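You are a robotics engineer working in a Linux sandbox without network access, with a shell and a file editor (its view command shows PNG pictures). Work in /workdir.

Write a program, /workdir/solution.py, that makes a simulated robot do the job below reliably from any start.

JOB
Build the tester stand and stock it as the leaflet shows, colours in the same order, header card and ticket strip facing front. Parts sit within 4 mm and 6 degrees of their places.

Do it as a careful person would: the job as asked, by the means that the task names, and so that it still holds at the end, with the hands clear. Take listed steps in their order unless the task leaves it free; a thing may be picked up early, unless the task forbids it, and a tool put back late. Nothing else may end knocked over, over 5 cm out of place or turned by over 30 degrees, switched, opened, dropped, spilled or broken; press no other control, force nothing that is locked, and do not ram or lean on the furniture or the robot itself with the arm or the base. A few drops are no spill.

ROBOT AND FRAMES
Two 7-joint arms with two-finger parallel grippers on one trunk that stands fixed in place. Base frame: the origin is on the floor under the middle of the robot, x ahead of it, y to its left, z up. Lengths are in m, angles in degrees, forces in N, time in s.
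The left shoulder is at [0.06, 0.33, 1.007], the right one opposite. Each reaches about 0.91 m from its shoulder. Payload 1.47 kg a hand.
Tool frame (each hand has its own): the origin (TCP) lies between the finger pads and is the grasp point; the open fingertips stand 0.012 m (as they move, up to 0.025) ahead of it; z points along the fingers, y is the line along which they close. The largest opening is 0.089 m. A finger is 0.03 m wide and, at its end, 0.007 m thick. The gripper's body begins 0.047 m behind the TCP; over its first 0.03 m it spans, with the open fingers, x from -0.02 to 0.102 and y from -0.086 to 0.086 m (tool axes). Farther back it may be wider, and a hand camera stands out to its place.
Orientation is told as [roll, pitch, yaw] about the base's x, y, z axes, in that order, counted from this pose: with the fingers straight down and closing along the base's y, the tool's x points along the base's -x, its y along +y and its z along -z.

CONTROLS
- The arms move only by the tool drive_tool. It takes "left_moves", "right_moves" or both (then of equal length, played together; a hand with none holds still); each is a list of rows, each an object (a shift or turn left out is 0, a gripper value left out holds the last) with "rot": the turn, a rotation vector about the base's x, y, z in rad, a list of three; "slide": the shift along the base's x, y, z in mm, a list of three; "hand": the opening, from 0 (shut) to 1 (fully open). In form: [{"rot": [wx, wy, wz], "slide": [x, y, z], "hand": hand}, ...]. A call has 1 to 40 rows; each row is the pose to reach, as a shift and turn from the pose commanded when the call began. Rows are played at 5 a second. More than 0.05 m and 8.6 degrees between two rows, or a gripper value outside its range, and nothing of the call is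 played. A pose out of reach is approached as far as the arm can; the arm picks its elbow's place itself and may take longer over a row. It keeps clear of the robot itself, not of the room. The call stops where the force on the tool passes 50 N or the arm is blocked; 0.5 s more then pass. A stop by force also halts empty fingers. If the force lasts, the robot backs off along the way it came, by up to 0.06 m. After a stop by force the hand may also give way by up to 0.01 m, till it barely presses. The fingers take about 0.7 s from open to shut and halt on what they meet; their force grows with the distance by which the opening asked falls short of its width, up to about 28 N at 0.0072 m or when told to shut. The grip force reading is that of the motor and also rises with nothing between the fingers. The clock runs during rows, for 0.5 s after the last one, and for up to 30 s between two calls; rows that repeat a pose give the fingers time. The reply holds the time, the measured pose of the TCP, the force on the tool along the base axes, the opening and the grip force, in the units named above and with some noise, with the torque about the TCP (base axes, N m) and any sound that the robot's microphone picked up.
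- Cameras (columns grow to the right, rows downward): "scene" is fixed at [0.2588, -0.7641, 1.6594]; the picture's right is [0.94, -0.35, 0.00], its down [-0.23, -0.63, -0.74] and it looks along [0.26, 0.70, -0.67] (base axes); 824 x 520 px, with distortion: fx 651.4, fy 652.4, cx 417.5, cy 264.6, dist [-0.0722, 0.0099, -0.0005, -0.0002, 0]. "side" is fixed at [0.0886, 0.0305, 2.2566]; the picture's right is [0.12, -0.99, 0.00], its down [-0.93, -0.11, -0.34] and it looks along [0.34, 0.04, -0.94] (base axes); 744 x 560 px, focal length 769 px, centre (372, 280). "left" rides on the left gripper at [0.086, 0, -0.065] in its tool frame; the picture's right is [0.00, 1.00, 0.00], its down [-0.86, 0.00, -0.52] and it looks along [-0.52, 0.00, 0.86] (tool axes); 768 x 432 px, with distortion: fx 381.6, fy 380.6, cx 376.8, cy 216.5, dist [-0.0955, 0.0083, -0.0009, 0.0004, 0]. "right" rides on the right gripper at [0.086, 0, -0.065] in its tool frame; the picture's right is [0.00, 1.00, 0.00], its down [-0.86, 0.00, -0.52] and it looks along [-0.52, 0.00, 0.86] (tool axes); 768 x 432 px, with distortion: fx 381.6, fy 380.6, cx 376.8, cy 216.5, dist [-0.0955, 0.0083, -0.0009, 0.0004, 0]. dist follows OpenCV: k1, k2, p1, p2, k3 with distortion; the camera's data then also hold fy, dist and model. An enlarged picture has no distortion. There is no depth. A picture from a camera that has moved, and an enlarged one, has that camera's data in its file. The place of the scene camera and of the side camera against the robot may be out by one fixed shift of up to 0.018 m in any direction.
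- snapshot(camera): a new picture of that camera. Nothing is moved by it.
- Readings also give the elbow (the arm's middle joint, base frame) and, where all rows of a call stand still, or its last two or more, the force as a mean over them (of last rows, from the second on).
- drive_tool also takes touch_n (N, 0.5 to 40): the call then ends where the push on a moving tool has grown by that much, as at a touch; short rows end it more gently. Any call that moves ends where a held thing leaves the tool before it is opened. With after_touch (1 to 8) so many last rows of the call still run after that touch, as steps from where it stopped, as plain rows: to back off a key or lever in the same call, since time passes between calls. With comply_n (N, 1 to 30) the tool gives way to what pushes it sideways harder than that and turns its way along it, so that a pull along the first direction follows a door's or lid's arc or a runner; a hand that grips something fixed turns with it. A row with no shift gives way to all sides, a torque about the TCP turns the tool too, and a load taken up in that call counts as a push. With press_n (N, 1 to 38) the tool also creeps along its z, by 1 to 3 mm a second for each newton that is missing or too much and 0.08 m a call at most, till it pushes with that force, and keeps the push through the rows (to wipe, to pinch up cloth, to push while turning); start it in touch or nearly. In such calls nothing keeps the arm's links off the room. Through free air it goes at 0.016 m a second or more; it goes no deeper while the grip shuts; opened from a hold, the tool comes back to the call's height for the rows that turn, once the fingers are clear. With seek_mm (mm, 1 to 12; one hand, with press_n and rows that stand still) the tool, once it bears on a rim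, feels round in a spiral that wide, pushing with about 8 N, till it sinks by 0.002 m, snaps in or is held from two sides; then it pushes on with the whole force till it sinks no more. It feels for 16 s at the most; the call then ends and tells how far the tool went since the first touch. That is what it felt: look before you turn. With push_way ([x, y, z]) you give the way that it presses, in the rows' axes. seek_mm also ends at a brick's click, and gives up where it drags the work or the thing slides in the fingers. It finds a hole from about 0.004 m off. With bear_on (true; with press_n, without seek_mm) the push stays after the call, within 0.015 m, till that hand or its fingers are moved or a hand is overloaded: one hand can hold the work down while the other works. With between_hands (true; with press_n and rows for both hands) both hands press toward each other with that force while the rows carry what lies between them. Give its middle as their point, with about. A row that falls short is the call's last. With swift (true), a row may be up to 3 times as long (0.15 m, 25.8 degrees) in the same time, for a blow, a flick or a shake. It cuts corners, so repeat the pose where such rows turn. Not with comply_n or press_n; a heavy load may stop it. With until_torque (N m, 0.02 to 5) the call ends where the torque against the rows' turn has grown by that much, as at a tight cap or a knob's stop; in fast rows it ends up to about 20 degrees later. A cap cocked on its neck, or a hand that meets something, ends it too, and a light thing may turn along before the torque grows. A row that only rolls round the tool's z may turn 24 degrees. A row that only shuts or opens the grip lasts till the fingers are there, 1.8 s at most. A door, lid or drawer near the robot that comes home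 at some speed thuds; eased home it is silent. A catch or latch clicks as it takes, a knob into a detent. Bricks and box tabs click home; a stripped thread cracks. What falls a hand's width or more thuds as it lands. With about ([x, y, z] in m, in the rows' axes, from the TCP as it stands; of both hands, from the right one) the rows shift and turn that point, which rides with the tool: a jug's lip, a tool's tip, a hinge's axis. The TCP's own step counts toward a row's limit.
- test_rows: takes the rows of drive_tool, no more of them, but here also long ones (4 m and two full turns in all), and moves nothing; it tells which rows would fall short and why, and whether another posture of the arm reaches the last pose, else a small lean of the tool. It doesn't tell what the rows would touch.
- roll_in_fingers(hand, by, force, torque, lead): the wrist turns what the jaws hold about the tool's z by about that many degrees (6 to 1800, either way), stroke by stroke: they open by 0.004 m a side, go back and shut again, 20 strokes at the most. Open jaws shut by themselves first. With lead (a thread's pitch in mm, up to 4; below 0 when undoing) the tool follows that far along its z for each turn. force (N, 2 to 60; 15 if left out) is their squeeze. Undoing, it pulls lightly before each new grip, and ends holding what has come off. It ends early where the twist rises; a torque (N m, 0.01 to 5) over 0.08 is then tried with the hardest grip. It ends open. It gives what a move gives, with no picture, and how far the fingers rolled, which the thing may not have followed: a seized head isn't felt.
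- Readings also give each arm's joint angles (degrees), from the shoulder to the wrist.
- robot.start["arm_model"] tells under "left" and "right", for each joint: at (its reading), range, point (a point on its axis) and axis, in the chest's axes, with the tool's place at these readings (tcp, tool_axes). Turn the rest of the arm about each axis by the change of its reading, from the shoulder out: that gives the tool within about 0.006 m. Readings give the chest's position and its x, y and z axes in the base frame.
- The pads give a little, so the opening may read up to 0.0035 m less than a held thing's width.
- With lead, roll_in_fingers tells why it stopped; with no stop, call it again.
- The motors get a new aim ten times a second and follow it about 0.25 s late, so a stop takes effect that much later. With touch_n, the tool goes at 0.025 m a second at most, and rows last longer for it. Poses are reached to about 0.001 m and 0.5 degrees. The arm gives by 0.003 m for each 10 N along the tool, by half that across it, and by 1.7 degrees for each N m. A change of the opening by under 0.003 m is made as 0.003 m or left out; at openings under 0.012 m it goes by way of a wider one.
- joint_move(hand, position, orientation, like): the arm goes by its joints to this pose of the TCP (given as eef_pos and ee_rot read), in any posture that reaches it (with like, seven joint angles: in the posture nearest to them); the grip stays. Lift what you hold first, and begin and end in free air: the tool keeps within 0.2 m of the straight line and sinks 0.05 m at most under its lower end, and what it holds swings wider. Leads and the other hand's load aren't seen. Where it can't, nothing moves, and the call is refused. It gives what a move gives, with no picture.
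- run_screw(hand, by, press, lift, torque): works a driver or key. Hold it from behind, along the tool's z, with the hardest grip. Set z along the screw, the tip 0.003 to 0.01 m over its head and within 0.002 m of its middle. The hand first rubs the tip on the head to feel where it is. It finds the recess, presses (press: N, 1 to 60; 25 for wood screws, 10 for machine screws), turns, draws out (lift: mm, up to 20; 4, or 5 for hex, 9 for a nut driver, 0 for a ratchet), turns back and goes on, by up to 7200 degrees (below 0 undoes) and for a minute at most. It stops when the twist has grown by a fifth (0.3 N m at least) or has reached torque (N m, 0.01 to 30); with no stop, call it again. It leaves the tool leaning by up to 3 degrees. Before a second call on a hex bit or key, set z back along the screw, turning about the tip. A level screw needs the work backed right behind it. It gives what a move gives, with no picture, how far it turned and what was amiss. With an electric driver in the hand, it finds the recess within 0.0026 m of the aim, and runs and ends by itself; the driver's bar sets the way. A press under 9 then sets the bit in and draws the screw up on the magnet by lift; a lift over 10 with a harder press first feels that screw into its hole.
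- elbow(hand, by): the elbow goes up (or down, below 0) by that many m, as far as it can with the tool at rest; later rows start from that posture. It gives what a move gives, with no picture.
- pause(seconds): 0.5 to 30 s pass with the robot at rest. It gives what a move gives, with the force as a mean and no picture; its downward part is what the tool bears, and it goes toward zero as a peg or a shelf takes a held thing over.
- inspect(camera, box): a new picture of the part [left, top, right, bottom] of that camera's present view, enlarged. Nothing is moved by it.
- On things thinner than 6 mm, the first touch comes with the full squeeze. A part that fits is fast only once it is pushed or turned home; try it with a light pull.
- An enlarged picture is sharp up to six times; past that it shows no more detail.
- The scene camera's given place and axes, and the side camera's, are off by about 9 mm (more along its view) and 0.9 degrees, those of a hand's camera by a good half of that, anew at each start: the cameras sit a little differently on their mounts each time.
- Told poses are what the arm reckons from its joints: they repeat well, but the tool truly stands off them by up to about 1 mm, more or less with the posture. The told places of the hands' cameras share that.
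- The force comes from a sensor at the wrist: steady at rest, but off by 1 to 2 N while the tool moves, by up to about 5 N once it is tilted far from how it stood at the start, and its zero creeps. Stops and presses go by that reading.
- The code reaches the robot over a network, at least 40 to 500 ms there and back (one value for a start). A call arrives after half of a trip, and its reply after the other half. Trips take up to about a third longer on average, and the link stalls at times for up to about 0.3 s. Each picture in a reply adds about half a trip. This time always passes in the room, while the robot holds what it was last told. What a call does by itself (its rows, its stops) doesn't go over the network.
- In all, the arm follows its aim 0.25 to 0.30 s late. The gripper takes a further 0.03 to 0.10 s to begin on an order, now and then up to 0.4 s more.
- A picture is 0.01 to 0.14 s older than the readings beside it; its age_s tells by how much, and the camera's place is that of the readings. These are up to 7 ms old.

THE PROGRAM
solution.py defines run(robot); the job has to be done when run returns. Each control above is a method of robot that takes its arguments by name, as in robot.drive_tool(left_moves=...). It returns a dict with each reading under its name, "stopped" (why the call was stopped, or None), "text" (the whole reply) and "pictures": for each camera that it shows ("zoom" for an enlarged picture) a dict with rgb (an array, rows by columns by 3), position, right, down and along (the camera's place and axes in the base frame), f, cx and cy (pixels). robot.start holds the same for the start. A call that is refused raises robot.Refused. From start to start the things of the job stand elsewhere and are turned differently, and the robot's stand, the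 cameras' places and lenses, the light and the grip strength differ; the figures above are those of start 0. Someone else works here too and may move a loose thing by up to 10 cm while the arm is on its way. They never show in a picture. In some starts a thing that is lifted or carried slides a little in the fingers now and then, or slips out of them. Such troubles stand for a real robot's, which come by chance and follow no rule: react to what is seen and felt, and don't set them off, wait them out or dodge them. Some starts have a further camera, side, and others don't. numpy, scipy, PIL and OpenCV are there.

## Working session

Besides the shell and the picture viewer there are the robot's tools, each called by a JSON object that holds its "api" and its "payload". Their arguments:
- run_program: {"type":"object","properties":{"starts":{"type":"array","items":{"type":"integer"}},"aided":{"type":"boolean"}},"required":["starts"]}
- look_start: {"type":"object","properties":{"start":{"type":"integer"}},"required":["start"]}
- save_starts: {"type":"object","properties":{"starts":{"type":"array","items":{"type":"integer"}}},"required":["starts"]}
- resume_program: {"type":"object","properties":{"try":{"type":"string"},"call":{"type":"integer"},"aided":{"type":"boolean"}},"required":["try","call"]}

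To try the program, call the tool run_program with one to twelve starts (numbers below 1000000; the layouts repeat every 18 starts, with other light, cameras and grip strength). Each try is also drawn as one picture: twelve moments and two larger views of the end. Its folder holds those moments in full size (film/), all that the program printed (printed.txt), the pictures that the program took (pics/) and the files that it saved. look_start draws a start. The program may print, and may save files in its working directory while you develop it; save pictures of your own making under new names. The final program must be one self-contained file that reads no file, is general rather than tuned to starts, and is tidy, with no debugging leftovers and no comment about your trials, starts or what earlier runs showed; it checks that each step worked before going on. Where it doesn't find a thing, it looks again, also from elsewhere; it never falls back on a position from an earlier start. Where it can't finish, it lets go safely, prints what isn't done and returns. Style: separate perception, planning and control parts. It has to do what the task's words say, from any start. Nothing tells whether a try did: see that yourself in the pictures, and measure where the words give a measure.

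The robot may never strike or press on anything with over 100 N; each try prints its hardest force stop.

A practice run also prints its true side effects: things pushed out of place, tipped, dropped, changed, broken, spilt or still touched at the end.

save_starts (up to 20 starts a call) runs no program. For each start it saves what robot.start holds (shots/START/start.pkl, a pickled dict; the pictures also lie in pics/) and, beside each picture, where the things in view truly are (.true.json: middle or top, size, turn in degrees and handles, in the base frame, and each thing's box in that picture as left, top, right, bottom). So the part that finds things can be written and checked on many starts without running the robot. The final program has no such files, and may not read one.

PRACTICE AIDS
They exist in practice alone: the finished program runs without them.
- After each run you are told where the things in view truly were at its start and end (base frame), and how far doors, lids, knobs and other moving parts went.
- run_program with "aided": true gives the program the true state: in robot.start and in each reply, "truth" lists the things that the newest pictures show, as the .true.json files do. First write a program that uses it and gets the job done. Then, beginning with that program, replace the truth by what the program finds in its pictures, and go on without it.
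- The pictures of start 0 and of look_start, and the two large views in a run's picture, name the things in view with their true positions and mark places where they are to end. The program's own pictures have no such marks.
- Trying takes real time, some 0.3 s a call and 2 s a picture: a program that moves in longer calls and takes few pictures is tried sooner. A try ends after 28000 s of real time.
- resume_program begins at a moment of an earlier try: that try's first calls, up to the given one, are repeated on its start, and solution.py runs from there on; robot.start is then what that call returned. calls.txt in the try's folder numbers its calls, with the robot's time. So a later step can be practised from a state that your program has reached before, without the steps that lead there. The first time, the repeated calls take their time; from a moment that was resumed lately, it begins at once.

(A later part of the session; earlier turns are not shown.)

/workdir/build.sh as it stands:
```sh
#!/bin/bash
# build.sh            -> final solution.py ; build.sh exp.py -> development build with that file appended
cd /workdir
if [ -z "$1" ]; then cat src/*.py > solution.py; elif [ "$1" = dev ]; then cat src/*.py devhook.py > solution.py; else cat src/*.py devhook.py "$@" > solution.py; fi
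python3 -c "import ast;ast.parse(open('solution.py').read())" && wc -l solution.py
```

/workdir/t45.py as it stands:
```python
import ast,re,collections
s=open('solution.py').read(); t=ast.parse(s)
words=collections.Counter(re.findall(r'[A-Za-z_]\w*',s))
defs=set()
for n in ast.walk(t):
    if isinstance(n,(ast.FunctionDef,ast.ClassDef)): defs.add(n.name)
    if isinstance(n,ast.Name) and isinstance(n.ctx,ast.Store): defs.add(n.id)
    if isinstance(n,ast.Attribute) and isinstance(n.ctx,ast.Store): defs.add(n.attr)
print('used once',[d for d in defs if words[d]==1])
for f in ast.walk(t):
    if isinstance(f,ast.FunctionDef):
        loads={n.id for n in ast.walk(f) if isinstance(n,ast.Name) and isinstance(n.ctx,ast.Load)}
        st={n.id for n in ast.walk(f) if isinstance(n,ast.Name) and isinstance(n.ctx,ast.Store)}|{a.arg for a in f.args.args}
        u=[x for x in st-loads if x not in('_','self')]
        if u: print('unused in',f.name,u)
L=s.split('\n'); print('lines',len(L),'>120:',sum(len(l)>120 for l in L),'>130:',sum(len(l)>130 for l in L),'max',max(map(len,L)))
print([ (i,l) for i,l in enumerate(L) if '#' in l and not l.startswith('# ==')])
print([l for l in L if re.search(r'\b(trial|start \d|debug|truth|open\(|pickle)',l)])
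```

```bash
cd /workdir; grep -n "def nudge_after" -B2 -A10 src/*; sed -n '/^\[269\]/,/^\[350\]/p' runs/040_start3/log.txt | cut -c1-200 | head -60; sed -n '/^\[461\]/,/^\[520\]/p' runs/040_start3/log.txt | cut -c1-200 | head -30
```

```text
src/45_routes.py-105-
src/45_routes.py-106-
src/45_routes.py:107:def nudge_after(misses):
src/45_routes.py-108-    """How far to aim aside, along and across a part that has caught on its guides: on a widening spiral."""
src/45_routes.py-109-    step = misses % 12
src/45_routes.py-110-    return 0.42 * np.sqrt(step) * np.array([np.cos(0.74 + 2.4 * step), np.sin(0.74 + 2.4 * step)])
src/45_routes.py-111-
src/45_routes.py-112-
src/45_routes.py-113-def release_spare(scene, arm):
src/45_routes.py-114-    """How much wider the fingers open to let go, given the room beside them."""
src/45_routes.py-115-    return 8 if clearance([hand_at(arm.opening + 8)], arm.pose, scene.stand(), scene.table, 1) > 0 else 4
src/45_routes.py-116-
src/45_routes.py-117-
[269]   laid ticket strip change [0.0 2.3 -0.3|8.6 0.0 0.0] m1.22 least 1.15 T[2.0 -0.2 0.8] t90
[269]   seek ticket strip ['0.75', '1.15'] [ 366. -305.  743.] tilt 90 yaw -83 T[2.0 -0.2 0.8] t90
[269] PICK ticket strip [ 350.1 -307.1  742.8] t 507.4
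[272]   confirm ticket strip True m1.19 [-0.6 -0.1 -0.7|-0.4 -0.3 0.1] T[1.2 0.4 0.9] t90
[272]   ink ticket strip (np.True_, np.float64(0.15495775900400177), np.float64(0.6919050394548063))
[272]   GRASP ticket strip w32 cost 10 open 46 lean 0 [43.  3. 16.]
[275]   confirm ticket strip True m1.11 [1.4 0.1 0.3|0.1 0.3 -0.1] T[1.8 -1.0 0.8] t90
[279]   confirm ticket strip True m1.15 [0.7 0.1 0.1|0.2 -0.1 0.1] T[1.9 -1.7 0.7] t90
[280]   clasp w32.0 [1.4, -1.2, 3.1] T[2.4 -1.6 0.7] t90
[281] HAND_OVER right ticket strip w32.0
[286]   in air dh [0.2 0.5 0.8|0.0 0.1 -0.2] T[3.2 0.2 1.3] t45 lean 45 [173.0, -94.1, -81.2, 99.1, -94.0, 54.2, -88.1] [-57.3, -17.8, 25.0, 136.4, 42.5, 91.0, -46.4]
[292]   handed w4.0 [-0.7, -0.9, 0.1]
[292] SEAT ticket strip left w4.0 hand [0.2 -0.0 42.7|180.0 -0.0 -0.3]
[297]   gauge* ticket strip off [-2.5 1.2 152.3|9.0 2.0 0.2] share 0.84/0.60 dh [-3.4 0.3 2.2|0.1 2.0 0.1] ds 1.0 T[-0.1 -0.7 3.0] t9 w4.0
[299]   touch left short by [ 0.34 -0.57  2.16] [-0.3, -0.9, 0.7]
[302]   gauge* ticket strip off [0.9 0.7 19.7|9.0 -1.5 -0.1] share 0.93/0.36 dh [0.7 -0.1 -1.0|-0.2 -1.5 0.0] ds 0.6 T[-0.3 -0.5 2.4] t9 w4.0
[305]   lined [0.3 0.6 14.1|9.2 -0.1 0.1]
[306]   touch left short by [ 0.11 -0.1   7.6 ] [-0.5, -0.2, 1.6]
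[309]   gauge ticket strip off [-0.2 0.8 16.2|9.2 0.9 0.1] share 0.92/0.39 dh [-0.5 -0.1 -0.0|0.0 0.7 -0.1] ds 0.1 T[-0.4 -1.0 1.8] t9 w4.0
[313]   lined [-0.5 0.9 14.1|8.9 -0.0 0.0]
[314]   touch left short by [ 0.04 -0.16  7.31] [-1.1, -1.1, 1.3]
[317]   gauge* ticket strip off [-0.1 0.1 16.5|9.0 0.7 0.1] share 0.92/0.39 dh [-0.3 0.3 0.9|0.1 1.0 0.1] ds 0.4 T[0.4 -0.8 2.1] t9 w4.0
[320]   lined [0.0 0.2 14.4|9.3 0.5 0.0]
[321]   touch left short by [-0.06  0.18  8.32] [-0.8, -1.0, 1.8]
[324]   gauge ticket strip off [0.2 -0.1 15.9|9.1 0.6 -0.1] share 0.92/0.47 dh [0.1 -0.3 -0.4|-0.1 0.5 -0.0] ds 0.3 T[-0.1 -0.3 2.6] t9 w4.0
[326]   lined [-0.2 1.2 14.3|9.0 -0.1 -0.0]
[327]   touch left short by [-0.25  0.04  7.58] [-0.6, -1.0, 0.5]
[330]   gauge* ticket strip off [-0.2 0.7 17.2|9.0 0.2 0.1] share 0.91/0.22 dh [-0.2 -0.1 0.1|0.1 0.5 -0.1] ds 0.5 T[0.2 -0.5 1.8] t9 w4.0
[334]   lined [-0.7 0.0 13.7|9.0 0.0 -0.2]
[335]   touch left short by [0.38 0.16 7.79] [-0.6, -0.8, 2.3]
[338]   gauge ticket strip off [-1.0 -0.2 16.9|8.7 0.8 0.1] share 0.92/0.37 dh [-0.3 0.1 0.6|-0.1 0.8 0.0] ds 0.0 T[0.4 -0.8 2.6] t9 w4.0
[340]   lined [0.7 0.8 14.6|9.1 0.3 0.1]
[341]   touch left short by [-0.13 -0.16  7.89] [-1.1, -1.0, 2.0]
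[341] !! TROUBLE the ticket strip did not go in
[341] RECOVER ticket strip 1
[345]   revise [401.  41. 771.]
[351]   stand True [-0.7 -1.3 0.0|0.0 0.0 0.3] T[0.7 0.2 0.8] t0
[351] SEAT ticket strip left w4.0 hand [-3.8 -0.1 40.3|179.8 -0.1 6.0]
[356]   gauge* ticket strip off [-0.1 -0.2 149.1|9.1 -0.3 0.2] share 0.85/0.40 dh [-0.6 0.2 -0.7|0.0 -0.2 -0.0] ds 0.8 T[-0.2 0.1 1.7] t9 w4.0
[360]   gauge ticket strip off [-0.7 0.3 15.9|9.1 1.0 -0.1] share 0.92/0.37 dh [0.1 -0.2 0.3|0.0 0.9 0.0] ds 0.7 T[-0.4 -0.3 2.5] t9 w4.0
[361]   lined [-0.5 0.9 14.2|8.8 -0.1 -0.0]
[362]   touch left short by [ 0.06 -0.29  7.54] [-0.7, -0.8, 0.4]
[365]   gauge ticket strip off [-0.4 0.5 16.9|8.9 0.8 0.1] share 0.91/0.24 dh [-0.2 0.1 0.7|-0.0 0.6 0.0] ds 0.6 T[0.4 -0.2 2.6] t9 w4.0
[370]   lined [0.5 -0.6 14.0|8.9 0.3 0.1]
[371]   touch left short by [-0.27 -0.67  7.48] [-1.0, -1.2, 0.4]
[374]   gauge* ticket strip off [-0.0 -1.4 17.3|8.7 1.8 0.1] share 0.91/0.22 dh [0.3 -0.0 1.2|-0.0 2.0 0.1] ds 0.5 T[-0.0 -1.0 3.9] t9 w4.0
[375]   touch left short by [-0.75 -0.24  1.33] [-0.3, -0.7, 1.2]
[378]   gauge ticket strip off [-0.2 0.2 18.5|8.9 -0.8 -0.0] share 0.90/0.21 dh [-0.7 -0.1 -1.0|-0.0 -1.0 -0.1] ds 0.3 T[0.4 0.2 2.2] t9 w4.0
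[384]   lined [0.8 0.7 14.5|8.9 -0.1 -0.2]
[385]   touch left short by [-0.84 -0.68  8.17] [-3.6, -0.7, 1.6]
[388]   gauge* ticket strip off [0.9 0.2 13.8|9.0 -0.3 -0.0] share 0.76/0.27 dh [-0.7 0.4 -3.1|0.1 0.0 0.0] ds 2.1 T[0.2 -0.1 -0.6] t9 w4.0
[391]   lined [-0.8 0.1 13.3|9.0 0.2 -0.0]
[392]   touch left short by [-0.31 -0.26  5.64] [-1.8, -1.1, 0.8]
[397]   gauge* ticket strip off [0.3 -0.1 14.2|9.0 0.6 0.1] share 0.86/0.45 dh [-0.3 0.3 0.4|-0.0 0.6 0.1] ds 0.5 T[0.8 1.0 -1.2] t9 w4.0
[397]   gauge ticket strip off [0.3 -0.1 14.2|9.0 0.6 0.1] share 0.86/0.45 dh [-0.3 0.3 0.4|-0.0 0.6 0.1] ds 0.5 T[0.8 1.0 -1.2] t9 w4.0
[402]   lined [1.3 -0.3 13.2|9.0 -0.3 -0.1]
[403]   touch left short by [-0.93 -0.23  5.24] [-4.8, -0.7, 2.4]
[403] !! TROUBLE the ticket strip did not go in
[403] RECOVER ticket strip 2
[407]   revise [404.  44. 771.]
[461]   touch left short by [ 0.35 -0.19  7.44] [-0.3, -0.9, 0.9]
[461] !! TROUBLE the ticket strip did not go in
[461] RECOVER ticket strip 3
[465]   revise [402.  41. 771.]
[471]   stand True [0.3 -1.2 -0.0|0.0 0.0 0.2] T[0.4 0.1 0.8] t0
[471] SEAT ticket strip left w4.0 hand [-4.8 0.1 44.2|179.7 0.1 8.3]
[476]   gauge* ticket strip off [0.0 -1.0 149.5|9.1 -0.2 0.4] share 0.86/0.29 dh [-0.5 0.6 -1.0|0.2 -0.4 0.1] ds 1.5 T[0.3 -0.0 1.1] t9 w4.0
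[480]   gauge ticket strip off [0.7 0.6 13.8|8.8 -0.4 -0.2] share 0.90/0.17 dh [0.7 -0.5 -1.8|-0.1 -0.2 -0.0] ds 0.2 T[-0.2 -0.7 1.4] t9 w4.0
[481]   lined [0.5 0.7 13.8|8.9 0.1 -0.2]
[482]   touch left short by [0.01 0.36 6.98] [-0.8, -0.8, 0.9]
[485]   gauge ticket strip off [0.5 0.9 15.5|8.9 -0.3 -0.3] share 0.92/0.18 dh [-0.2 0.1 -0.3|-0.0 -0.4 0.0] ds 0.2 T[0.0 -0.4 1.1] t9 w4.0
[487]   lined [-0.6 1.0 13.3|8.9 -0.3 0.2]
[488]   touch left short by [ 0.48 -0.21  6.63] [-0.7, -1.0, 0.8]
[491]   gauge* ticket strip off [-0.9 1.3 15.4|9.0 0.0 0.2] share 0.92/0.18 dh [-0.1 0.4 -0.1|-0.0 -0.2 0.0] ds 0.5 T[0.9 -0.1 1.0] t9 w4.0
[495]   lined [0.6 -0.8 13.5|9.0 0.0 -0.1]
[500]   settled ticket strip True m1.24 off [-0.0 -1.0 -0.0|7.8 -0.7 0.1] home True T[0.8 0.5 -1.3] t8
[500] RIGHT_UP
[503]   LEAN -3.3 @14 T[0.8 0.5 -1.3] t8
[506]   touch left short by [-0.17  0.22  6.09] [-0.6, -0.7, 0.9]
[510]   LEAN 0.4 @14 T[-1.2 0.5 -1.3] t0
[510] PICK header card [749.4 348.8 744.8] t 883.1
[514]   confirm header card True m1.15 [-0.2 1.7 0.1|1.0 0.2 0.2] T[0.5 0.2 0.9] t0
[514]   ink header card (np.True_, np.float64(0.22296732726298876), np.float64(0.5793035937349861))
[518]   confirm header card True m1.18 [-0.3 -0.0 0.0|0.3 0.1 0.0] T[0.3 0.4 0.9] t0
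[522]   confirm header card True m1.05 [-0.1 0.7 0.1|0.4 0.3 0.0] T[0.7 0.3 1.0] t0
[524] SEAT header card left w4.0 hand [0.6 -0.0 82.4|0.0 -179.5 0.0]
[527]   gauge* header card off [0.1 0.4 70.3|-0.2 -0.1 -0.1] share 0.74/0.30 dh [1.3 0.4 0.4|-0.2 -0.2 -0.1] ds 1.4 T[0.1 -1.0 1.2] t0 w4.0
[531]   gauge header card off [0.1 -0.2 35.2|-0.1 -0.2 -0.1] share 0.73/0.42 dh [-0.4 -0.5 0.2|0.1 -0.1 0.1] ds 0.6 T[0.1 0.5 1.0] t0 w4.0
[532]   lined [0.0 0.2 33.0|-0.1 -0.2 -0.0]
[537]   settled header card True m1.09 off [0.4 0.0 0.0|0.6 -0.3 0.2] home True T[1.3 -0.3 0.8] t0
```

```bash
cd /workdir; cp -r src src_v8; ./build.sh; python3 t45.py; wc solution.py; grep -n "truth\|_log\|open(" solution.py | head; cp solution.py final_v2.py
```

```text
2574 solution.py
used once []
lines 2575 >120: 13 >130: 0 max 125
[(17, '# Geometry (all lengths in mm, poses as 4 x 4 matrices)'), (106, '# Shapes: what the parts and the gripper look like'), (109, '# A cue is a mix of log R, G, B that is higher on a part than beside it.'), (322, '# Part frames: x along the stand (to the right as seen from its front), y to the back, z up from the foot.'), (329, "FULL_LEAN = 4.7  # how far the ticket strip's top goes aside when it tips in that slot"), (583, '# Perception: pictures, edges and the fitting of poses'), (586, '# In the plane of log(R/G) and log(B/G): hue and its width in degrees, faintest and clear chroma.'), (748, '    # The cue picks the edge; its exact place is the steepest change of the plain colours.'), (834, '# Perception: finding parts by their colours'), (1024, '# Perception: what is known of the table'), (1385, '# Planning: reach, paths and grasps'), (1755, '# Control: the arms, the grippers and their cameras'), (1982, '# Looking about'), (2206, '# The job'), (2220, '    # ---- the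 plinth and the tray ----'), (2310, '    # ---- the parts ----'), (2497, '    # ---- the whole ----')]
[]
  2574  14951 125079 solution.py
```

{"api": "run_program", "payload": {"starts": [689283,70228,600401,255072,46039,103190,513357,495106,84221]}}

```text
start 689283: the program ran to its end; ended at 818 s after 491 calls; force stops 0; side effects: none; picture: runs/041_start689283/film.png
truly, at the start (base frame, m): stand plinth middle [0.584, 0.024, 0.749], turned 14.0 degrees; stand side middle [0.734, 0.411, 0.8], turned -90.0 degrees; stand side middle [0.734, 0.279, 0.8], turned -90.0 degrees; riser block middle [0.542, 0.345, 0.76], turned -90.0 degrees; small-hole shelf middle [0.608, 0.345, 0.763], turned -90.0 degrees; large-hole shelf middle [0.68, 0.345, 0.763], turned -90.0 degrees; header card middle [0.771, 0.345, 0.784], turned -90.0 degrees; ticket strip middle [0.576, -0.225, 0.76], turned -90.0 degrees; red tester bottle middle [0.696, -0.273, 0.789], turned -90.0 degrees; red lip balm middle [0.629, -0.367, 0.774], turned -95.0 degrees; yellow tester bottle middle [0.702, -0.381, 0.783], turned 155.0 degrees; yellow lip balm middle [0.604, -0.322, 0.778], turned -180.0 degrees; green tester bottle middle [0.696, -0.321, 0.789], turned -90.0 degrees; green lip balm middle [0.584, -0.139, 0.778], turned -179.0 degrees; blue tester bottle middle [0.696, -0.177, 0.789], turned -90.0 degrees; blue lip balm middle [0.634, -0.225, 0.78], turned -90.0 degrees
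truly, at the end (base frame, m): stand plinth middle [0.401, 0.052, 0.749], turned -89.0 degrees; stand side middle [0.408, -0.05, 0.802], turned 1.0 degrees; stand side middle [0.406, 0.154, 0.802], turned 1.0 degrees; riser block middle [0.423, 0.052, 0.768], turned -89.0 degrees; small-hole shelf middle [0.376, 0.052, 0.787], turned -89.0 degrees; large-hole shelf middle [0.423, 0.053, 0.821], turned -90.0 degrees; header card middle [0.457, 0.053, 0.866], turned -89.0 degrees; ticket strip middle [0.341, 0.052, 0.764], turned -89.0 degrees; red tester bottle middle [0.422, 0.126, 0.828], turned -43.0 degrees; red lip balm middle [0.375, 0.124, 0.792], turned -34.0 degrees; yellow tester bottle middle [0.422, 0.089, 0.828], turned -151.0 degrees; yellow lip balm middle [0.375, 0.089, 0.792], turned -129.0 degrees; green tester bottle middle [0.423, 0.053, 0.828], turned -48.0 degrees; green lip balm middle [0.375, 0.053, 0.792], turned -146.0 degrees; blue tester bottle middle [0.422, 0.017, 0.828], turned -61.0 degrees; blue lip balm middle [0.376, 0.016, 0.792], turned -47.0 degrees
The stand is built and stocked.

start 70228: the program ran to its end; ended at 1009 s after 497 calls; force stops 0; side effects: none; picture: runs/041_start70228/film.png
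truly, at the start (base frame, m): stand plinth middle [0.609, -0.047, 0.749], turned -34.0 degrees; stand side middle [0.79, 0.311, 0.8], turned -91.0 degrees; stand side middle [0.787, 0.179, 0.8], turned -91.0 degrees; riser block middle [0.596, 0.249, 0.76], turned -91.0 degrees; small-hole shelf middle [0.662, 0.248, 0.763], turned -91.0 degrees; large-hole shelf middle [0.734, 0.246, 0.763], turned -91.0 degrees; header card middle [0.826, 0.244, 0.784], turned -91.0 degrees; ticket strip middle [0.626, -0.325, 0.76], turned -90.0 degrees; red tester bottle middle [0.746, -0.373, 0.789], turned -90.0 degrees; red lip balm middle [0.684, -0.277, 0.78], turned -90.0 degrees; yellow tester bottle middle [0.746, -0.229, 0.789], turned -90.0 degrees; yellow lip balm middle [0.691, -0.47, 0.774], turned 124.0 degrees; green tester bottle middle [0.746, -0.421, 0.789], turned -90.0 degrees; green lip balm middle [0.684, -0.229, 0.78], turned -90.0 degrees; blue tester bottle middle [0.746, -0.277, 0.789], turned -90.0 degrees; blue lip balm middle [0.64, -0.222, 0.778], turned 66.0 degrees
truly, at the end (base frame, m): stand plinth middle [0.43, -0.041, 0.749], turned -90.0 degrees; stand side middle [0.437, -0.143, 0.802], turned 0.0 degrees; stand side middle [0.436, 0.061, 0.802], turned 0.0 degrees; riser block middle [0.453, -0.041, 0.768], turned -90.0 degrees; small-hole shelf middle [0.405, -0.04, 0.787], turned -90.0 degrees; large-hole shelf middle [0.453, -0.04, 0.821], turned -90.0 degrees; header card middle [0.486, -0.04, 0.866], turned -90.0 degrees; ticket strip middle [0.371, -0.041, 0.764], turned -90.0 degrees; red tester bottle middle [0.452, 0.033, 0.828], turned -46.0 degrees; red lip balm middle [0.405, 0.032, 0.792], turned -39.0 degrees; yellow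 tester bottle middle [0.452, -0.004, 0.828], turned -56.0 degrees; yellow lip balm middle [0.404, -0.004, 0.792], turned 174.0 degrees; green tester bottle middle [0.452, -0.04, 0.828], turned -47.0 degrees; green lip balm middle [0.404, -0.04, 0.792], turned -37.0 degrees; blue tester bottle middle [0.452, -0.075, 0.828], turned -63.0 degrees; blue lip balm middle [0.404, -0.076, 0.792], turned 101.0 degrees
The stand is built and stocked.

start 600401: the program ran to its end; ended at 991 s after 537 calls; force stops 0; side effects: none; picture: runs/041_start600401/film.png
truly, at the start (base frame, m): stand plinth middle [0.605, 0.059, 0.749], turned -29.0 degrees; stand side middle [0.732, 0.418, 0.8], turned -90.0 degrees; stand side middle [0.732, 0.286, 0.8], turned -90.0 degrees; riser block middle [0.54, 0.352, 0.76], turned -90.0 degrees; small-hole shelf middle [0.606, 0.352, 0.763], turned -90.0 degrees; large-hole shelf middle [0.678, 0.352, 0.763], turned -90.0 degrees; header card middle [0.769, 0.352, 0.784], turned -90.0 degrees; ticket strip middle [0.576, -0.225, 0.76], turned -90.0 degrees; red tester bottle middle [0.696, -0.273, 0.789], turned -90.0 degrees; red lip balm middle [0.601, -0.365, 0.774], turned 48.0 degrees; yellow tester bottle middle [0.696, -0.129, 0.789], turned -90.0 degrees; yellow lip balm middle [0.606, -0.195, 0.778], turned 168.0 degrees; green tester bottle middle [0.696, -0.321, 0.789], turned -90.0 degrees; green lip balm middle [0.634, -0.129, 0.78], turned -90.0 degrees; blue tester bottle middle [0.565, -0.321, 0.787], turned -22.0 degrees; blue lip balm middle [0.646, -0.391, 0.774], turned 94.0 degrees
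truly, at the end (base frame, m): stand plinth middle [0.401, 0.048, 0.749], turned -90.0 degrees; stand side middle [0.408, -0.054, 0.802], turned 0.0 degrees; stand side middle [0.407, 0.15, 0.802], turned 0.0 degrees; riser block middle [0.423, 0.049, 0.768], turned -90.0 degrees; small-hole shelf middle [0.376, 0.049, 0.787], turned -90.0 degrees; large-hole shelf middle [0.424, 0.048, 0.821], turned -90.0 degrees; header card middle [0.457, 0.049, 0.866], turned -90.0 degrees; ticket strip middle [0.342, 0.048, 0.764], turned -90.0 degrees; red tester bottle middle [0.423, 0.12, 0.828], turned -52.0 degrees; red lip balm middle [0.377, 0.121, 0.792], turned 102.0 degrees; yellow tester bottle middle [0.423, 0.085, 0.828], turned -60.0 degrees; yellow lip balm middle [0.376, 0.085, 0.792], turned -146.0 degrees; green tester bottle middle [0.423, 0.048, 0.828], turned -53.0 degrees; green lip balm middle [0.375, 0.048, 0.792], turned -56.0 degrees; blue tester bottle middle [0.423, 0.012, 0.828], turned 19.0 degrees; blue lip balm middle [0.376, 0.013, 0.792], turned 147.0 degrees
Trouble: the high shelf is not seen in its place.
The stand is built and stocked.

start 255072: the program ran to its end; ended at 909 s after 503 calls; force stops 0; side effects: none; picture: runs/041_start255072/film.png
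truly, at the start (base frame, m): stand plinth middle [0.612, 0.062, 0.749], turned -38.0 degrees; stand side middle [0.732, 0.418, 0.8], turned -90.0 degrees; stand side middle [0.732, 0.286, 0.8], turned -90.0 degrees; riser block middle [0.54, 0.352, 0.76], turned -90.0 degrees; small-hole shelf middle [0.606, 0.352, 0.763], turned -90.0 degrees; large-hole shelf middle [0.678, 0.352, 0.763], turned -90.0 degrees; header card middle [0.769, 0.352, 0.784], turned -90.0 degrees; ticket strip middle [0.576, -0.225, 0.76], turned -90.0 degrees; red tester bottle middle [0.696, -0.273, 0.789], turned -90.0 degrees; red lip balm middle [0.634, -0.177, 0.78], turned -90.0 degrees; yellow tester bottle middle [0.696, -0.129, 0.789], turned -90.0 degrees; yellow lip balm middle [0.705, -0.373, 0.774], turned -92.0 degrees; green tester bottle middle [0.696, -0.321, 0.789], turned -90.0 degrees; green lip balm middle [0.558, -0.336, 0.778], turned -164.0 degrees; blue tester bottle middle [0.696, -0.177, 0.789], turned -90.0 degrees; blue lip balm middle [0.634, -0.225, 0.78], turned -90.0 degrees
truly, at the end (base frame, m): stand plinth middle [0.401, 0.05, 0.749], turned -90.0 degrees; stand side middle [0.408, -0.052, 0.802], turned 0.0 degrees; stand side middle [0.407, 0.152, 0.802], turned 0.0 degrees; riser block middle [0.423, 0.05, 0.768], turned -90.0 degrees; small-hole shelf middle [0.376, 0.051, 0.787], turned -90.0 degrees; large-hole shelf middle [0.423, 0.05, 0.821], turned -90.0 degrees; header card middle [0.457, 0.051, 0.866], turned -90.0 degrees; ticket strip middle [0.341, 0.05, 0.764], turned -90.0 degrees; red tester bottle middle [0.422, 0.123, 0.828], turned -55.0 degrees; red lip balm middle [0.376, 0.123, 0.792], turned -56.0 degrees; yellow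 tester bottle middle [0.423, 0.085, 0.828], turned -64.0 degrees; yellow lip balm middle [0.375, 0.087, 0.792], turned -34.0 degrees; green tester bottle middle [0.423, 0.05, 0.828], turned -56.0 degrees; green lip balm middle [0.375, 0.051, 0.792], turned -106.0 degrees; blue tester bottle middle [0.423, 0.015, 0.828], turned -53.0 degrees; blue lip balm middle [0.375, 0.015, 0.792], turned -33.0 degrees
The stand is built and stocked.

start 46039: the program ran to its end; ended at 930 s after 509 calls; force stops 0; side effects: none; picture: runs/041_start46039/film.png
truly, at the start (base frame, m): stand plinth middle [0.608, 0.168, 0.749], turned -93.0 degrees; stand side middle [0.732, 0.518, 0.8], turned -90.0 degrees; stand side middle [0.732, 0.386, 0.8], turned -90.0 degrees; riser block middle [0.425, 0.46, 0.756], turned -104.0 degrees; small-hole shelf middle [0.606, 0.452, 0.763], turned -90.0 degrees; large-hole shelf middle [0.678, 0.452, 0.763], turned -90.0 degrees; header card middle [0.769, 0.452, 0.784], turned -90.0 degrees; ticket strip middle [0.576, -0.125, 0.76], turned -90.0 degrees; red tester bottle middle [0.696, -0.173, 0.789], turned -90.0 degrees; red lip balm middle [0.634, -0.077, 0.78], turned -90.0 degrees; yellow tester bottle middle [0.696, -0.029, 0.789], turned -90.0 degrees; yellow lip balm middle [0.708, -0.287, 0.774], turned 167.0 degrees; green tester bottle middle [0.696, -0.221, 0.789], turned -90.0 degrees; green lip balm middle [0.634, -0.029, 0.78], turned -90.0 degrees; blue tester bottle middle [0.696, -0.077, 0.789], turned -90.0 degrees; blue lip balm middle [0.625, -0.284, 0.774], turned -132.0 degrees
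truly, at the end (base frame, m): stand plinth middle [0.4, 0.089, 0.749], turned -90.0 degrees; stand side middle [0.407, 0.192, 0.802], turned 0.0 degrees; stand side middle [0.407, -0.012, 0.802], turned 0.0 degrees; riser block middle [0.423, 0.089, 0.768], turned -90.0 degrees; small-hole shelf middle [0.375, 0.09, 0.787], turned -90.0 degrees; large-hole shelf middle [0.423, 0.09, 0.821], turned -90.0 degrees; header card middle [0.456, 0.09, 0.866], turned -90.0 degrees; ticket strip middle [0.341, 0.089, 0.764], turned -90.0 degrees; red tester bottle middle [0.422, 0.162, 0.828], turned -51.0 degrees; red lip balm middle [0.374, 0.162, 0.792], turned -57.0 degrees; yellow tester bottle middle [0.423, 0.126, 0.828], turned -60.0 degrees; yellow lip balm middle [0.375, 0.126, 0.792], turned -137.0 degrees; green tester bottle middle [0.423, 0.09, 0.828], turned -62.0 degrees; green lip balm middle [0.374, 0.09, 0.792], turned -56.0 degrees; blue tester bottle middle [0.423, 0.053, 0.828], turned -62.0 degrees; blue lip balm middle [0.374, 0.054, 0.792], turned -81.0 degrees
The stand is built and stocked.

start 103190: the program ran to its end; ended at 933 s after 498 calls; force stops 0; side effects: none; picture: runs/041_start103190/film.png
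truly, at the start (base frame, m): stand plinth middle [0.574, 0.066, 0.749], turned 165.0 degrees; stand side middle [0.732, 0.418, 0.8], turned -90.0 degrees; stand side middle [0.732, 0.286, 0.8], turned -90.0 degrees; riser block middle [0.54, 0.352, 0.76], turned -90.0 degrees; small-hole shelf middle [0.606, 0.352, 0.763], turned -90.0 degrees; large-hole shelf middle [0.678, 0.352, 0.763], turned -90.0 degrees; header card middle [0.769, 0.352, 0.784], turned -90.0 degrees; ticket strip middle [0.576, -0.225, 0.76], turned -90.0 degrees; red tester bottle middle [0.696, -0.273, 0.789], turned -90.0 degrees; red lip balm middle [0.634, -0.177, 0.78], turned -90.0 degrees; yellow tester bottle middle [0.696, -0.129, 0.789], turned -90.0 degrees; yellow lip balm middle [0.563, -0.389, 0.774], turned -43.0 degrees; green tester bottle middle [0.696, -0.321, 0.789], turned -90.0 degrees; green lip balm middle [0.59, -0.121, 0.778], turned -24.0 degrees; blue tester bottle middle [0.635, -0.392, 0.783], turned 52.0 degrees; blue lip balm middle [0.599, -0.31, 0.778], turned -83.0 degrees
truly, at the end (base frame, m): stand plinth middle [0.4, 0.049, 0.749], turned -90.0 degrees; stand side middle [0.408, 0.152, 0.802], turned -1.0 degrees; stand side middle [0.406, -0.052, 0.802], turned 0.0 degrees; riser block middle [0.423, 0.049, 0.768], turned -90.0 degrees; small-hole shelf middle [0.376, 0.049, 0.787], turned -90.0 degrees; large-hole shelf middle [0.423, 0.05, 0.821], turned -90.0 degrees; header card middle [0.456, 0.049, 0.866], turned -90.0 degrees; ticket strip middle [0.341, 0.05, 0.764], turned -90.0 degrees; red tester bottle middle [0.422, 0.122, 0.828], turned -48.0 degrees; red lip balm middle [0.376, 0.122, 0.792], turned -57.0 degrees; yellow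 tester bottle middle [0.423, 0.085, 0.828], turned -61.0 degrees; yellow lip balm middle [0.376, 0.086, 0.792], turned 19.0 degrees; green tester bottle middle [0.422, 0.05, 0.828], turned -58.0 degrees; green lip balm middle [0.376, 0.049, 0.792], turned 11.0 degrees; blue tester bottle middle [0.422, 0.014, 0.828], turned 98.0 degrees; blue lip balm middle [0.375, 0.014, 0.792], turned -34.0 degrees
The stand is built and stocked.

start 513357: the program ran to its end; ended at 902 s after 493 calls; force stops 0; side effects: none; picture: runs/041_start513357/film.png
truly, at the start (base frame, m): stand plinth middle [0.618, 0.034, 0.749], turned 177.0 degrees; stand side middle [0.732, 0.418, 0.8], turned -90.0 degrees; stand side middle [0.732, 0.286, 0.8], turned -90.0 degrees; riser block middle [0.54, 0.352, 0.76], turned -90.0 degrees; small-hole shelf middle [0.606, 0.352, 0.763], turned -90.0 degrees; large-hole shelf middle [0.678, 0.352, 0.763], turned -90.0 degrees; header card middle [0.769, 0.352, 0.784], turned -90.0 degrees; ticket strip middle [0.576, -0.225, 0.76], turned -90.0 degrees; red tester bottle middle [0.715, -0.388, 0.783], turned -167.0 degrees; red lip balm middle [0.559, -0.315, 0.778], turned 168.0 degrees; yellow tester bottle middle [0.696, -0.129, 0.789], turned -90.0 degrees; yellow lip balm middle [0.673, -0.392, 0.774], turned -53.0 degrees; green tester bottle middle [0.696, -0.321, 0.789], turned -90.0 degrees; green lip balm middle [0.602, -0.127, 0.778], turned -102.0 degrees; blue tester bottle middle [0.696, -0.177, 0.789], turned -90.0 degrees; blue lip balm middle [0.634, -0.225, 0.78], turned -90.0 degrees
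truly, at the end (base frame, m): stand plinth middle [0.4, 0.051, 0.749], turned -90.0 degrees; stand side middle [0.407, -0.05, 0.802], turned 0.0 degrees; stand side middle [0.406, 0.153, 0.802], turned 1.0 degrees; riser block middle [0.423, 0.051, 0.768], turned -90.0 degrees; small-hole shelf middle [0.375, 0.051, 0.787], turned -90.0 degrees; large-hole shelf middle [0.423, 0.052, 0.821], turned -90.0 degrees; header card middle [0.456, 0.052, 0.866], turned -90.0 degrees; ticket strip middle [0.341, 0.052, 0.764], turned -90.0 degrees; red tester bottle middle [0.422, 0.125, 0.828], turned -116.0 degrees; red lip balm middle [0.374, 0.123, 0.792], turned -146.0 degrees; yellow tester bottle middle [0.423, 0.088, 0.828], turned -60.0 degrees; yellow lip balm middle [0.375, 0.087, 0.792], turned 6.0 degrees; green tester bottle middle [0.424, 0.053, 0.828], turned -40.0 degrees; green lip balm middle [0.374, 0.051, 0.792], turned -78.0 degrees; blue tester bottle middle [0.423, 0.016, 0.828], turned -56.0 degrees; blue lip balm middle [0.375, 0.015, 0.792], turned -56.0 degrees
The stand is built and stocked.

start 495106: the program ran to its end; ended at 354 s after 150 calls; force stops 0; side effects: none; picture: runs/041_start495106/film.png
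truly, at the start (base frame, m): stand plinth middle [0.635, 0.071, 0.749], turned 8.0 degrees; stand side middle [0.736, 0.45, 0.8], turned -91.0 degrees; stand side middle [0.733, 0.318, 0.8], turned -91.0 degrees; riser block middle [0.413, 0.465, 0.756], turned 83.0 degrees; small-hole shelf middle [0.609, 0.386, 0.763], turned -91.0 degrees; large-hole shelf middle [0.681, 0.385, 0.763], turned -91.0 degrees; header card middle [0.772, 0.383, 0.784], turned -91.0 degrees; ticket strip middle [0.576, -0.175, 0.76], turned -90.0 degrees; red tester bottle middle [0.722, -0.333, 0.783], turned -71.0 degrees; red lip balm middle [0.584, -0.333, 0.774], turned 140.0 degrees; yellow tester bottle middle [0.696, -0.079, 0.789], turned -90.0 degrees; yellow lip balm middle [0.599, -0.089, 0.778], turned 163.0 degrees; green tester bottle middle [0.696, -0.271, 0.789], turned -90.0 degrees; green lip balm middle [0.634, -0.079, 0.78], turned -90.0 degrees; blue tester bottle middle [0.647, -0.339, 0.783], turned -66.0 degrees; blue lip balm middle [0.561, -0.065, 0.778], turned 16.0 degrees
truly, at the end (base frame, m): stand plinth middle [0.635, 0.071, 0.749], turned 8.0 degrees; stand side middle [0.736, 0.45, 0.8], turned -91.0 degrees; stand side middle [0.733, 0.318, 0.8], turned -91.0 degrees; riser block middle [0.413, 0.465, 0.756], turned 83.0 degrees; small-hole shelf middle [0.609, 0.386, 0.763], turned -91.0 degrees; large-hole shelf middle [0.681, 0.385, 0.763], turned -91.0 degrees; header card middle [0.772, 0.383, 0.784], turned -91.0 degrees; ticket strip middle [0.576, -0.175, 0.76], turned -90.0 degrees; red tester bottle middle [0.722, -0.333, 0.783], turned -71.0 degrees; red lip balm middle [0.584, -0.333, 0.774], turned 140.0 degrees; yellow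 tester bottle middle [0.696, -0.079, 0.789], turned -90.0 degrees; yellow lip balm middle [0.599, -0.089, 0.778], turned 163.0 degrees; green tester bottle middle [0.696, -0.271, 0.789], turned -90.0 degrees; green lip balm middle [0.634, -0.079, 0.78], turned -90.0 degrees; blue tester bottle middle [0.647, -0.339, 0.783], turned -66.0 degrees; blue lip balm middle [0.561, -0.065, 0.778], turned 16.0 degrees
Trouble: the plinth was missed.
Trouble: the plinth was missed.
Trouble: the plinth was missed.
Trouble: the plinth was missed.
Trouble: the plinth was missed.
Trouble: the plinth was missed.
Trouble: the plinth was missed.
Trouble: the plinth was missed.
Stopping: 8 attempts in a row have failed.
Not done: riser, right side, left side, low shelf, high shelf, purple bottle, blue bottle, green bottle, yellow bottle, red bottle, purple balm, blue balm, green balm, yellow balm, red balm, ticket strip, header card.

start 84221: the program ran to its end; ended at 868 s after 497 calls; force stops 0; side effects: none; picture: runs/041_start84221/film.png
truly, at the start (base frame, m): stand plinth middle [0.618, -0.023, 0.749], turned -156.0 degrees; stand side middle [0.782, 0.318, 0.8], turned -90.0 degrees; stand side middle [0.782, 0.186, 0.8], turned -90.0 degrees; riser block middle [0.59, 0.252, 0.76], turned -90.0 degrees; small-hole shelf middle [0.656, 0.252, 0.763], turned -90.0 degrees; large-hole shelf middle [0.728, 0.252, 0.763], turned -90.0 degrees; header card middle [0.819, 0.252, 0.784], turned -90.0 degrees; ticket strip middle [0.626, -0.325, 0.76], turned -90.0 degrees; red tester bottle middle [0.746, -0.373, 0.789], turned -90.0 degrees; red lip balm middle [0.684, -0.277, 0.78], turned -90.0 degrees; yellow tester bottle middle [0.746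, -0.229, 0.789], turned -90.0 degrees; yellow lip balm middle [0.672, -0.465, 0.774], turned 53.0 degrees; green tester bottle middle [0.735, -0.485, 0.783], turned -94.0 degrees; green lip balm middle [0.684, -0.229, 0.78], turned -90.0 degrees; blue tester bottle middle [0.746, -0.277, 0.789], turned -90.0 degrees; blue lip balm middle [0.637, -0.237, 0.778], turned -65.0 degrees
truly, at the end (base frame, m): stand plinth middle [0.43, -0.037, 0.749], turned -90.0 degrees; stand side middle [0.436, 0.065, 0.802], turned 0.0 degrees; stand side middle [0.437, -0.139, 0.802], turned 0.0 degrees; riser block middle [0.453, -0.037, 0.768], turned -90.0 degrees; small-hole shelf middle [0.405, -0.037, 0.787], turned -89.0 degrees; large-hole shelf middle [0.453, -0.036, 0.821], turned -89.0 degrees; header card middle [0.486, -0.037, 0.866], turned -89.0 degrees; ticket strip middle [0.371, -0.037, 0.764], turned -90.0 degrees; red tester bottle middle [0.453, 0.036, 0.828], turned -37.0 degrees; red lip balm middle [0.403, 0.035, 0.792], turned -55.0 degrees; yellow tester bottle middle [0.453, -0.001, 0.828], turned -54.0 degrees; yellow lip balm middle [0.404, -0.001, 0.792], turned 111.0 degrees; green tester bottle middle [0.452, -0.037, 0.828], turned -41.0 degrees; green lip balm middle [0.404, -0.037, 0.792], turned -56.0 degrees; blue tester bottle middle [0.453, -0.072, 0.828], turned -67.0 degrees; blue lip balm middle [0.404, -0.073, 0.792], turned -26.0 degrees
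The stand is built and stocked.
```

View /workdir/runs/041_start495106/film.png

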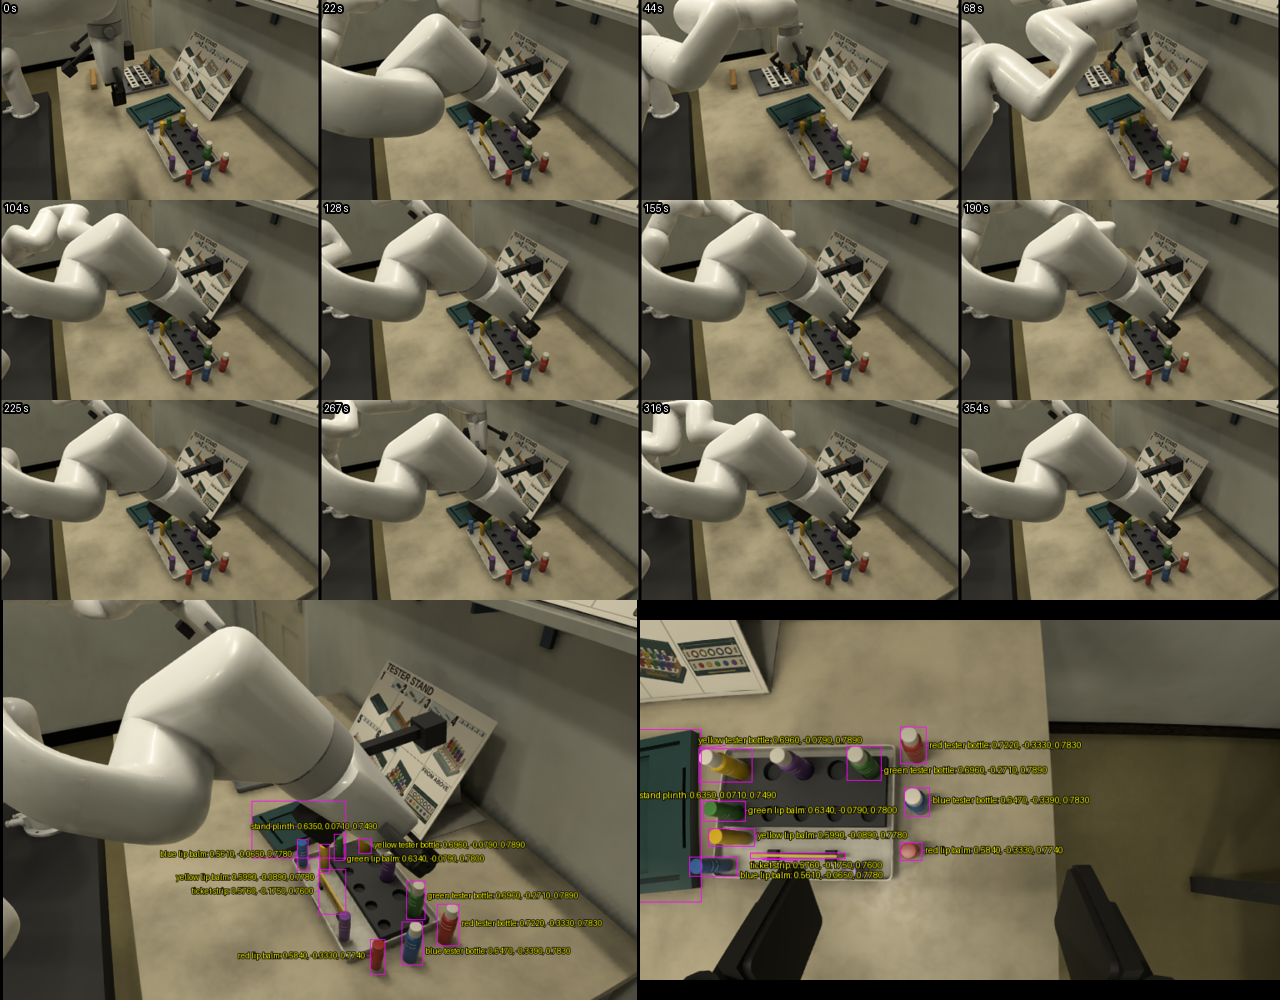

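```bash
cd /workdir; ls runs/041_start495106 runs/041_start495106/pics | head -70; sed -n 1,70p runs/041_start495106/calls.txt | cut -c1-220; grep -n "def choose_drag" -B25 -A40 src/4*
```

```text
runs/041_start495106:
calls.txt
film
film.png
pics
printed.txt
solution.py

runs/041_start495106/pics:
000_left.json
000_left.png
000_right.json
000_right.png
000_scene.json
000_scene.png
000_side.json
000_side.png
004_right.json
004_right.png
008_left.json
008_left.png
010_left.json
010_left.png
013_left.json
013_left.png
017_left.json
017_left.png
019_left.json
019_left.png
023_right.json
023_right.png
026_right.json
026_right.png
030_right.json
030_right.png
032_right.json
032_right.png
037_right.json
037_right.png
042_left.json
042_left.png
047_left.json
047_left.png
050_left.json
050_left.png
053_left.json
053_left.png
062_left.json
062_left.png
065_left.json
065_left.png
067_left.json
067_left.png
070_left.json
070_left.png
073_left.json
073_left.png
081_left.json
081_left.png
083_left.json
083_left.png
085_left.json
085_left.png
088_left.json
088_left.png
091_left.json
091_left.png
098_left.json
098_left.png
101_left.json
1 5.8 s drive_tool
2 7.0 s drive_tool
3 7.2 s snapshot
4 13.1 s drive_tool
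5 14.5 s drive_tool
6 14.6 s snapshot
7 16.9 s drive_tool
8 16.9 s snapshot
9 21.8 s drive_tool
10 21.9 s snapshot
11 27.0 s drive_tool
12 28.2 s drive_tool
13 28.3 s snapshot
14 31.4 s drive_tool
15 31.5 s snapshot
16 37.8 s drive_tool
17 40.0 s drive_tool
18 40.1 s snapshot
19 44.2 s drive_tool
20 44.3 s snapshot
21 49.4 s drive_tool
22 50.6 s drive_tool
23 50.7 s snapshot
24 53.8 s drive_tool
25 53.9 s snapshot
26 60.0 s drive_tool
27 68.2 s drive_tool
28 68.2 s snapshot
29 73.9 s drive_tool
30 96.8 s drive_tool
31 96.9 s snapshot
32 98.5 s drive_tool
33 104.1 s drive_tool
34 105.5 s drive_tool
35 105.6 s snapshot
36 113.7 s drive_tool
37 113.8 s snapshot
38 115.4 s drive_tool
39 118.0 s drive_tool
40 118.1 s snapshot
41 119.5 s drive_tool
42 121.7 s drive_tool
43 123.9 s drive_tool
44 125.1 s drive_tool
45 128.3 s drive_tool
46 134.0 s drive_tool
47 134.1 s snapshot
48 138.2 s drive_tool
49 138.3 s snapshot
50 142.4 s drive_tool
51 142.5 s snapshot
52 147.5 s drive_tool
53 147.6 s snapshot
54 149.0 s drive_tool
55 151.7 s drive_tool
56 151.8 s snapshot
57 153.2 s drive_tool
58 155.4 s drive_tool
59 157.6 s drive_tool
60 160.2 s drive_tool
61 165.9 s drive_tool
62 166.0 s snapshot
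63 170.2 s drive_tool
64 170.3 s snapshot
65 174.4 s drive_tool
66 174.5 s snapshot
67 179.7 s drive_tool
68 179.8 s snapshot
69 181.2 s drive_tool
70 183.8 s drive_tool
src/45_routes.py-230-    middle = np.mean([scene.fixtures[name].pose[1, 3] for name in ("parts tray", "stock tray")])
src/45_routes.py-231-    wish = np.array([430, np.clip(middle, -60, 90)])
src/45_routes.py-232-    sites = [flat(x, y, scene.table, -90) for x in (430, 400) for y in range(-60, 91, 10)]
src/45_routes.py-233-
src/45_routes.py-234-    def merit(site):
src/45_routes.py-235-        room = scene.plinth.at(site).gap_to(scene.obstacles(scene.plinth), 50)
src/45_routes.py-236-        return room - 0.1 * np.linalg.norm(site[:2, 3] - wish)
src/45_routes.py-237-
src/45_routes.py-238-    return max(sites, key=merit)
src/45_routes.py-239-
src/45_routes.py-240-
src/45_routes.py-241-def slide_poses(start, goal, sweep):
src/45_routes.py-242-    """Upright poses a short row apart from start to goal, turning by sweep on the way."""
src/45_routes.py-243-    count = int(max(1, np.ceil(distance(start, goal) / 12), np.ceil(abs(sweep) / 4)))
src/45_routes.py-244-    return [flat(*(start[:3, 3] + share * (goal[:3, 3] - start[:3, 3])), yaw_of(start) + share * sweep)
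src/45_routes.py-245-            for share in np.arange(1, count + 1) / count]
src/45_routes.py-246-
src/45_routes.py-247-
src/45_routes.py-248-def plinth_holds():
src/45_routes.py-249-    """Pinches between the riser's recess and the plinth's back or front: (hold, width, cost)."""
src/45_routes.py-250-    for (y, width, cost), x, yaw in itertools.product(((54.9, 30.4, 0), (-32.9, 74.2, 3)), (0, -35, 35, -68, 68), (0, 180)):
src/45_routes.py-251-        if cost == 0 or abs(x) < 40:
src/45_routes.py-252-            yield tool_pose((x, y, 13 + fingertip_reach(width)), yaw), width, cost + abs(x) / 50
src/45_routes.py-253-
src/45_routes.py-254-
src/45_routes.py:255:def choose_drag(scene, site, arms):
src/45_routes.py-256-    """The arm, hold, width and plinth poses that slide the plinth to the site, turning it at a free spot."""
src/45_routes.py-257-    start, obstacles = scene.plinth.pose, scene.obstacles(scene.plinth)
src/45_routes.py-258-    now = scene.plinth.gap_to(obstacles, 10)
src/45_routes.py-259-    spots_to_turn = [site] + [flat(x, start[1, 3] + aside, scene.table, 0)
src/45_routes.py-260-                              for x in (430, 390, 350) for aside in (0, -40, 40, -80, 80)]
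src/45_routes.py-261-    shortest = wrap(yaw_of(site) - yaw_of(start))
src/45_routes.py-262-    sweeps = shortest, shortest - np.copysign(360, shortest)
src/45_routes.py-263-    best, best_cost = None, np.inf
src/45_routes.py-264-    for (rank, spot), sweep in itertools.product(enumerate(spots_to_turn), sweeps):
src/45_routes.py-265-        if rank / 5 + abs(sweep) / 90 >= best_cost:
src/45_routes.py-266-            continue
src/45_routes.py-267-        before, after = flat(*spot[:3, 3], yaw_of(start)), flat(*spot[:3, 3], yaw_of(site))
src/45_routes.py-268-        poses = slide_poses(start, before, 0) + slide_poses(before, after, sweep) + slide_poses(after, site, 0)
src/45_routes.py-269-        gaps = [scene.plinth.at(pose).gap_to(obstacles, 12) for pose in poses[::2]]
src/45_routes.py-270-        if min(gaps) < min(now - 1, 3):
src/45_routes.py-271-            continue
src/45_routes.py-272-        for arm, (hold, width, cost) in itertools.product(arms, plinth_holds()):
src/45_routes.py-273-            tools = [pose @ hold for pose in [start] + poses[::3] + [site]]
src/45_routes.py-274-            wound = np.degrees(np.unwrap(np.radians([winding(arm.shoulder, tool) for tool in tools])))
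src/45_routes.py-275-            cost += rank / 5 + abs(sweep) / 90 + (12 - min(gaps)) / 3 + strain(arm.shoulder, *tools)
src/45_routes.py-276-            if cost < best_cost and np.abs(wound).max() < FULL_WINDING:
src/45_routes.py-277-                if min(clearance([hand_at(width + 14)], tool, obstacles, scene.table, 6) for tool in tools) >= 6:
src/45_routes.py-278-                    best, best_cost = (arm, hold, width, poses), cost
src/45_routes.py-279-    return best
src/45_routes.py-280-
src/45_routes.py-281-
```

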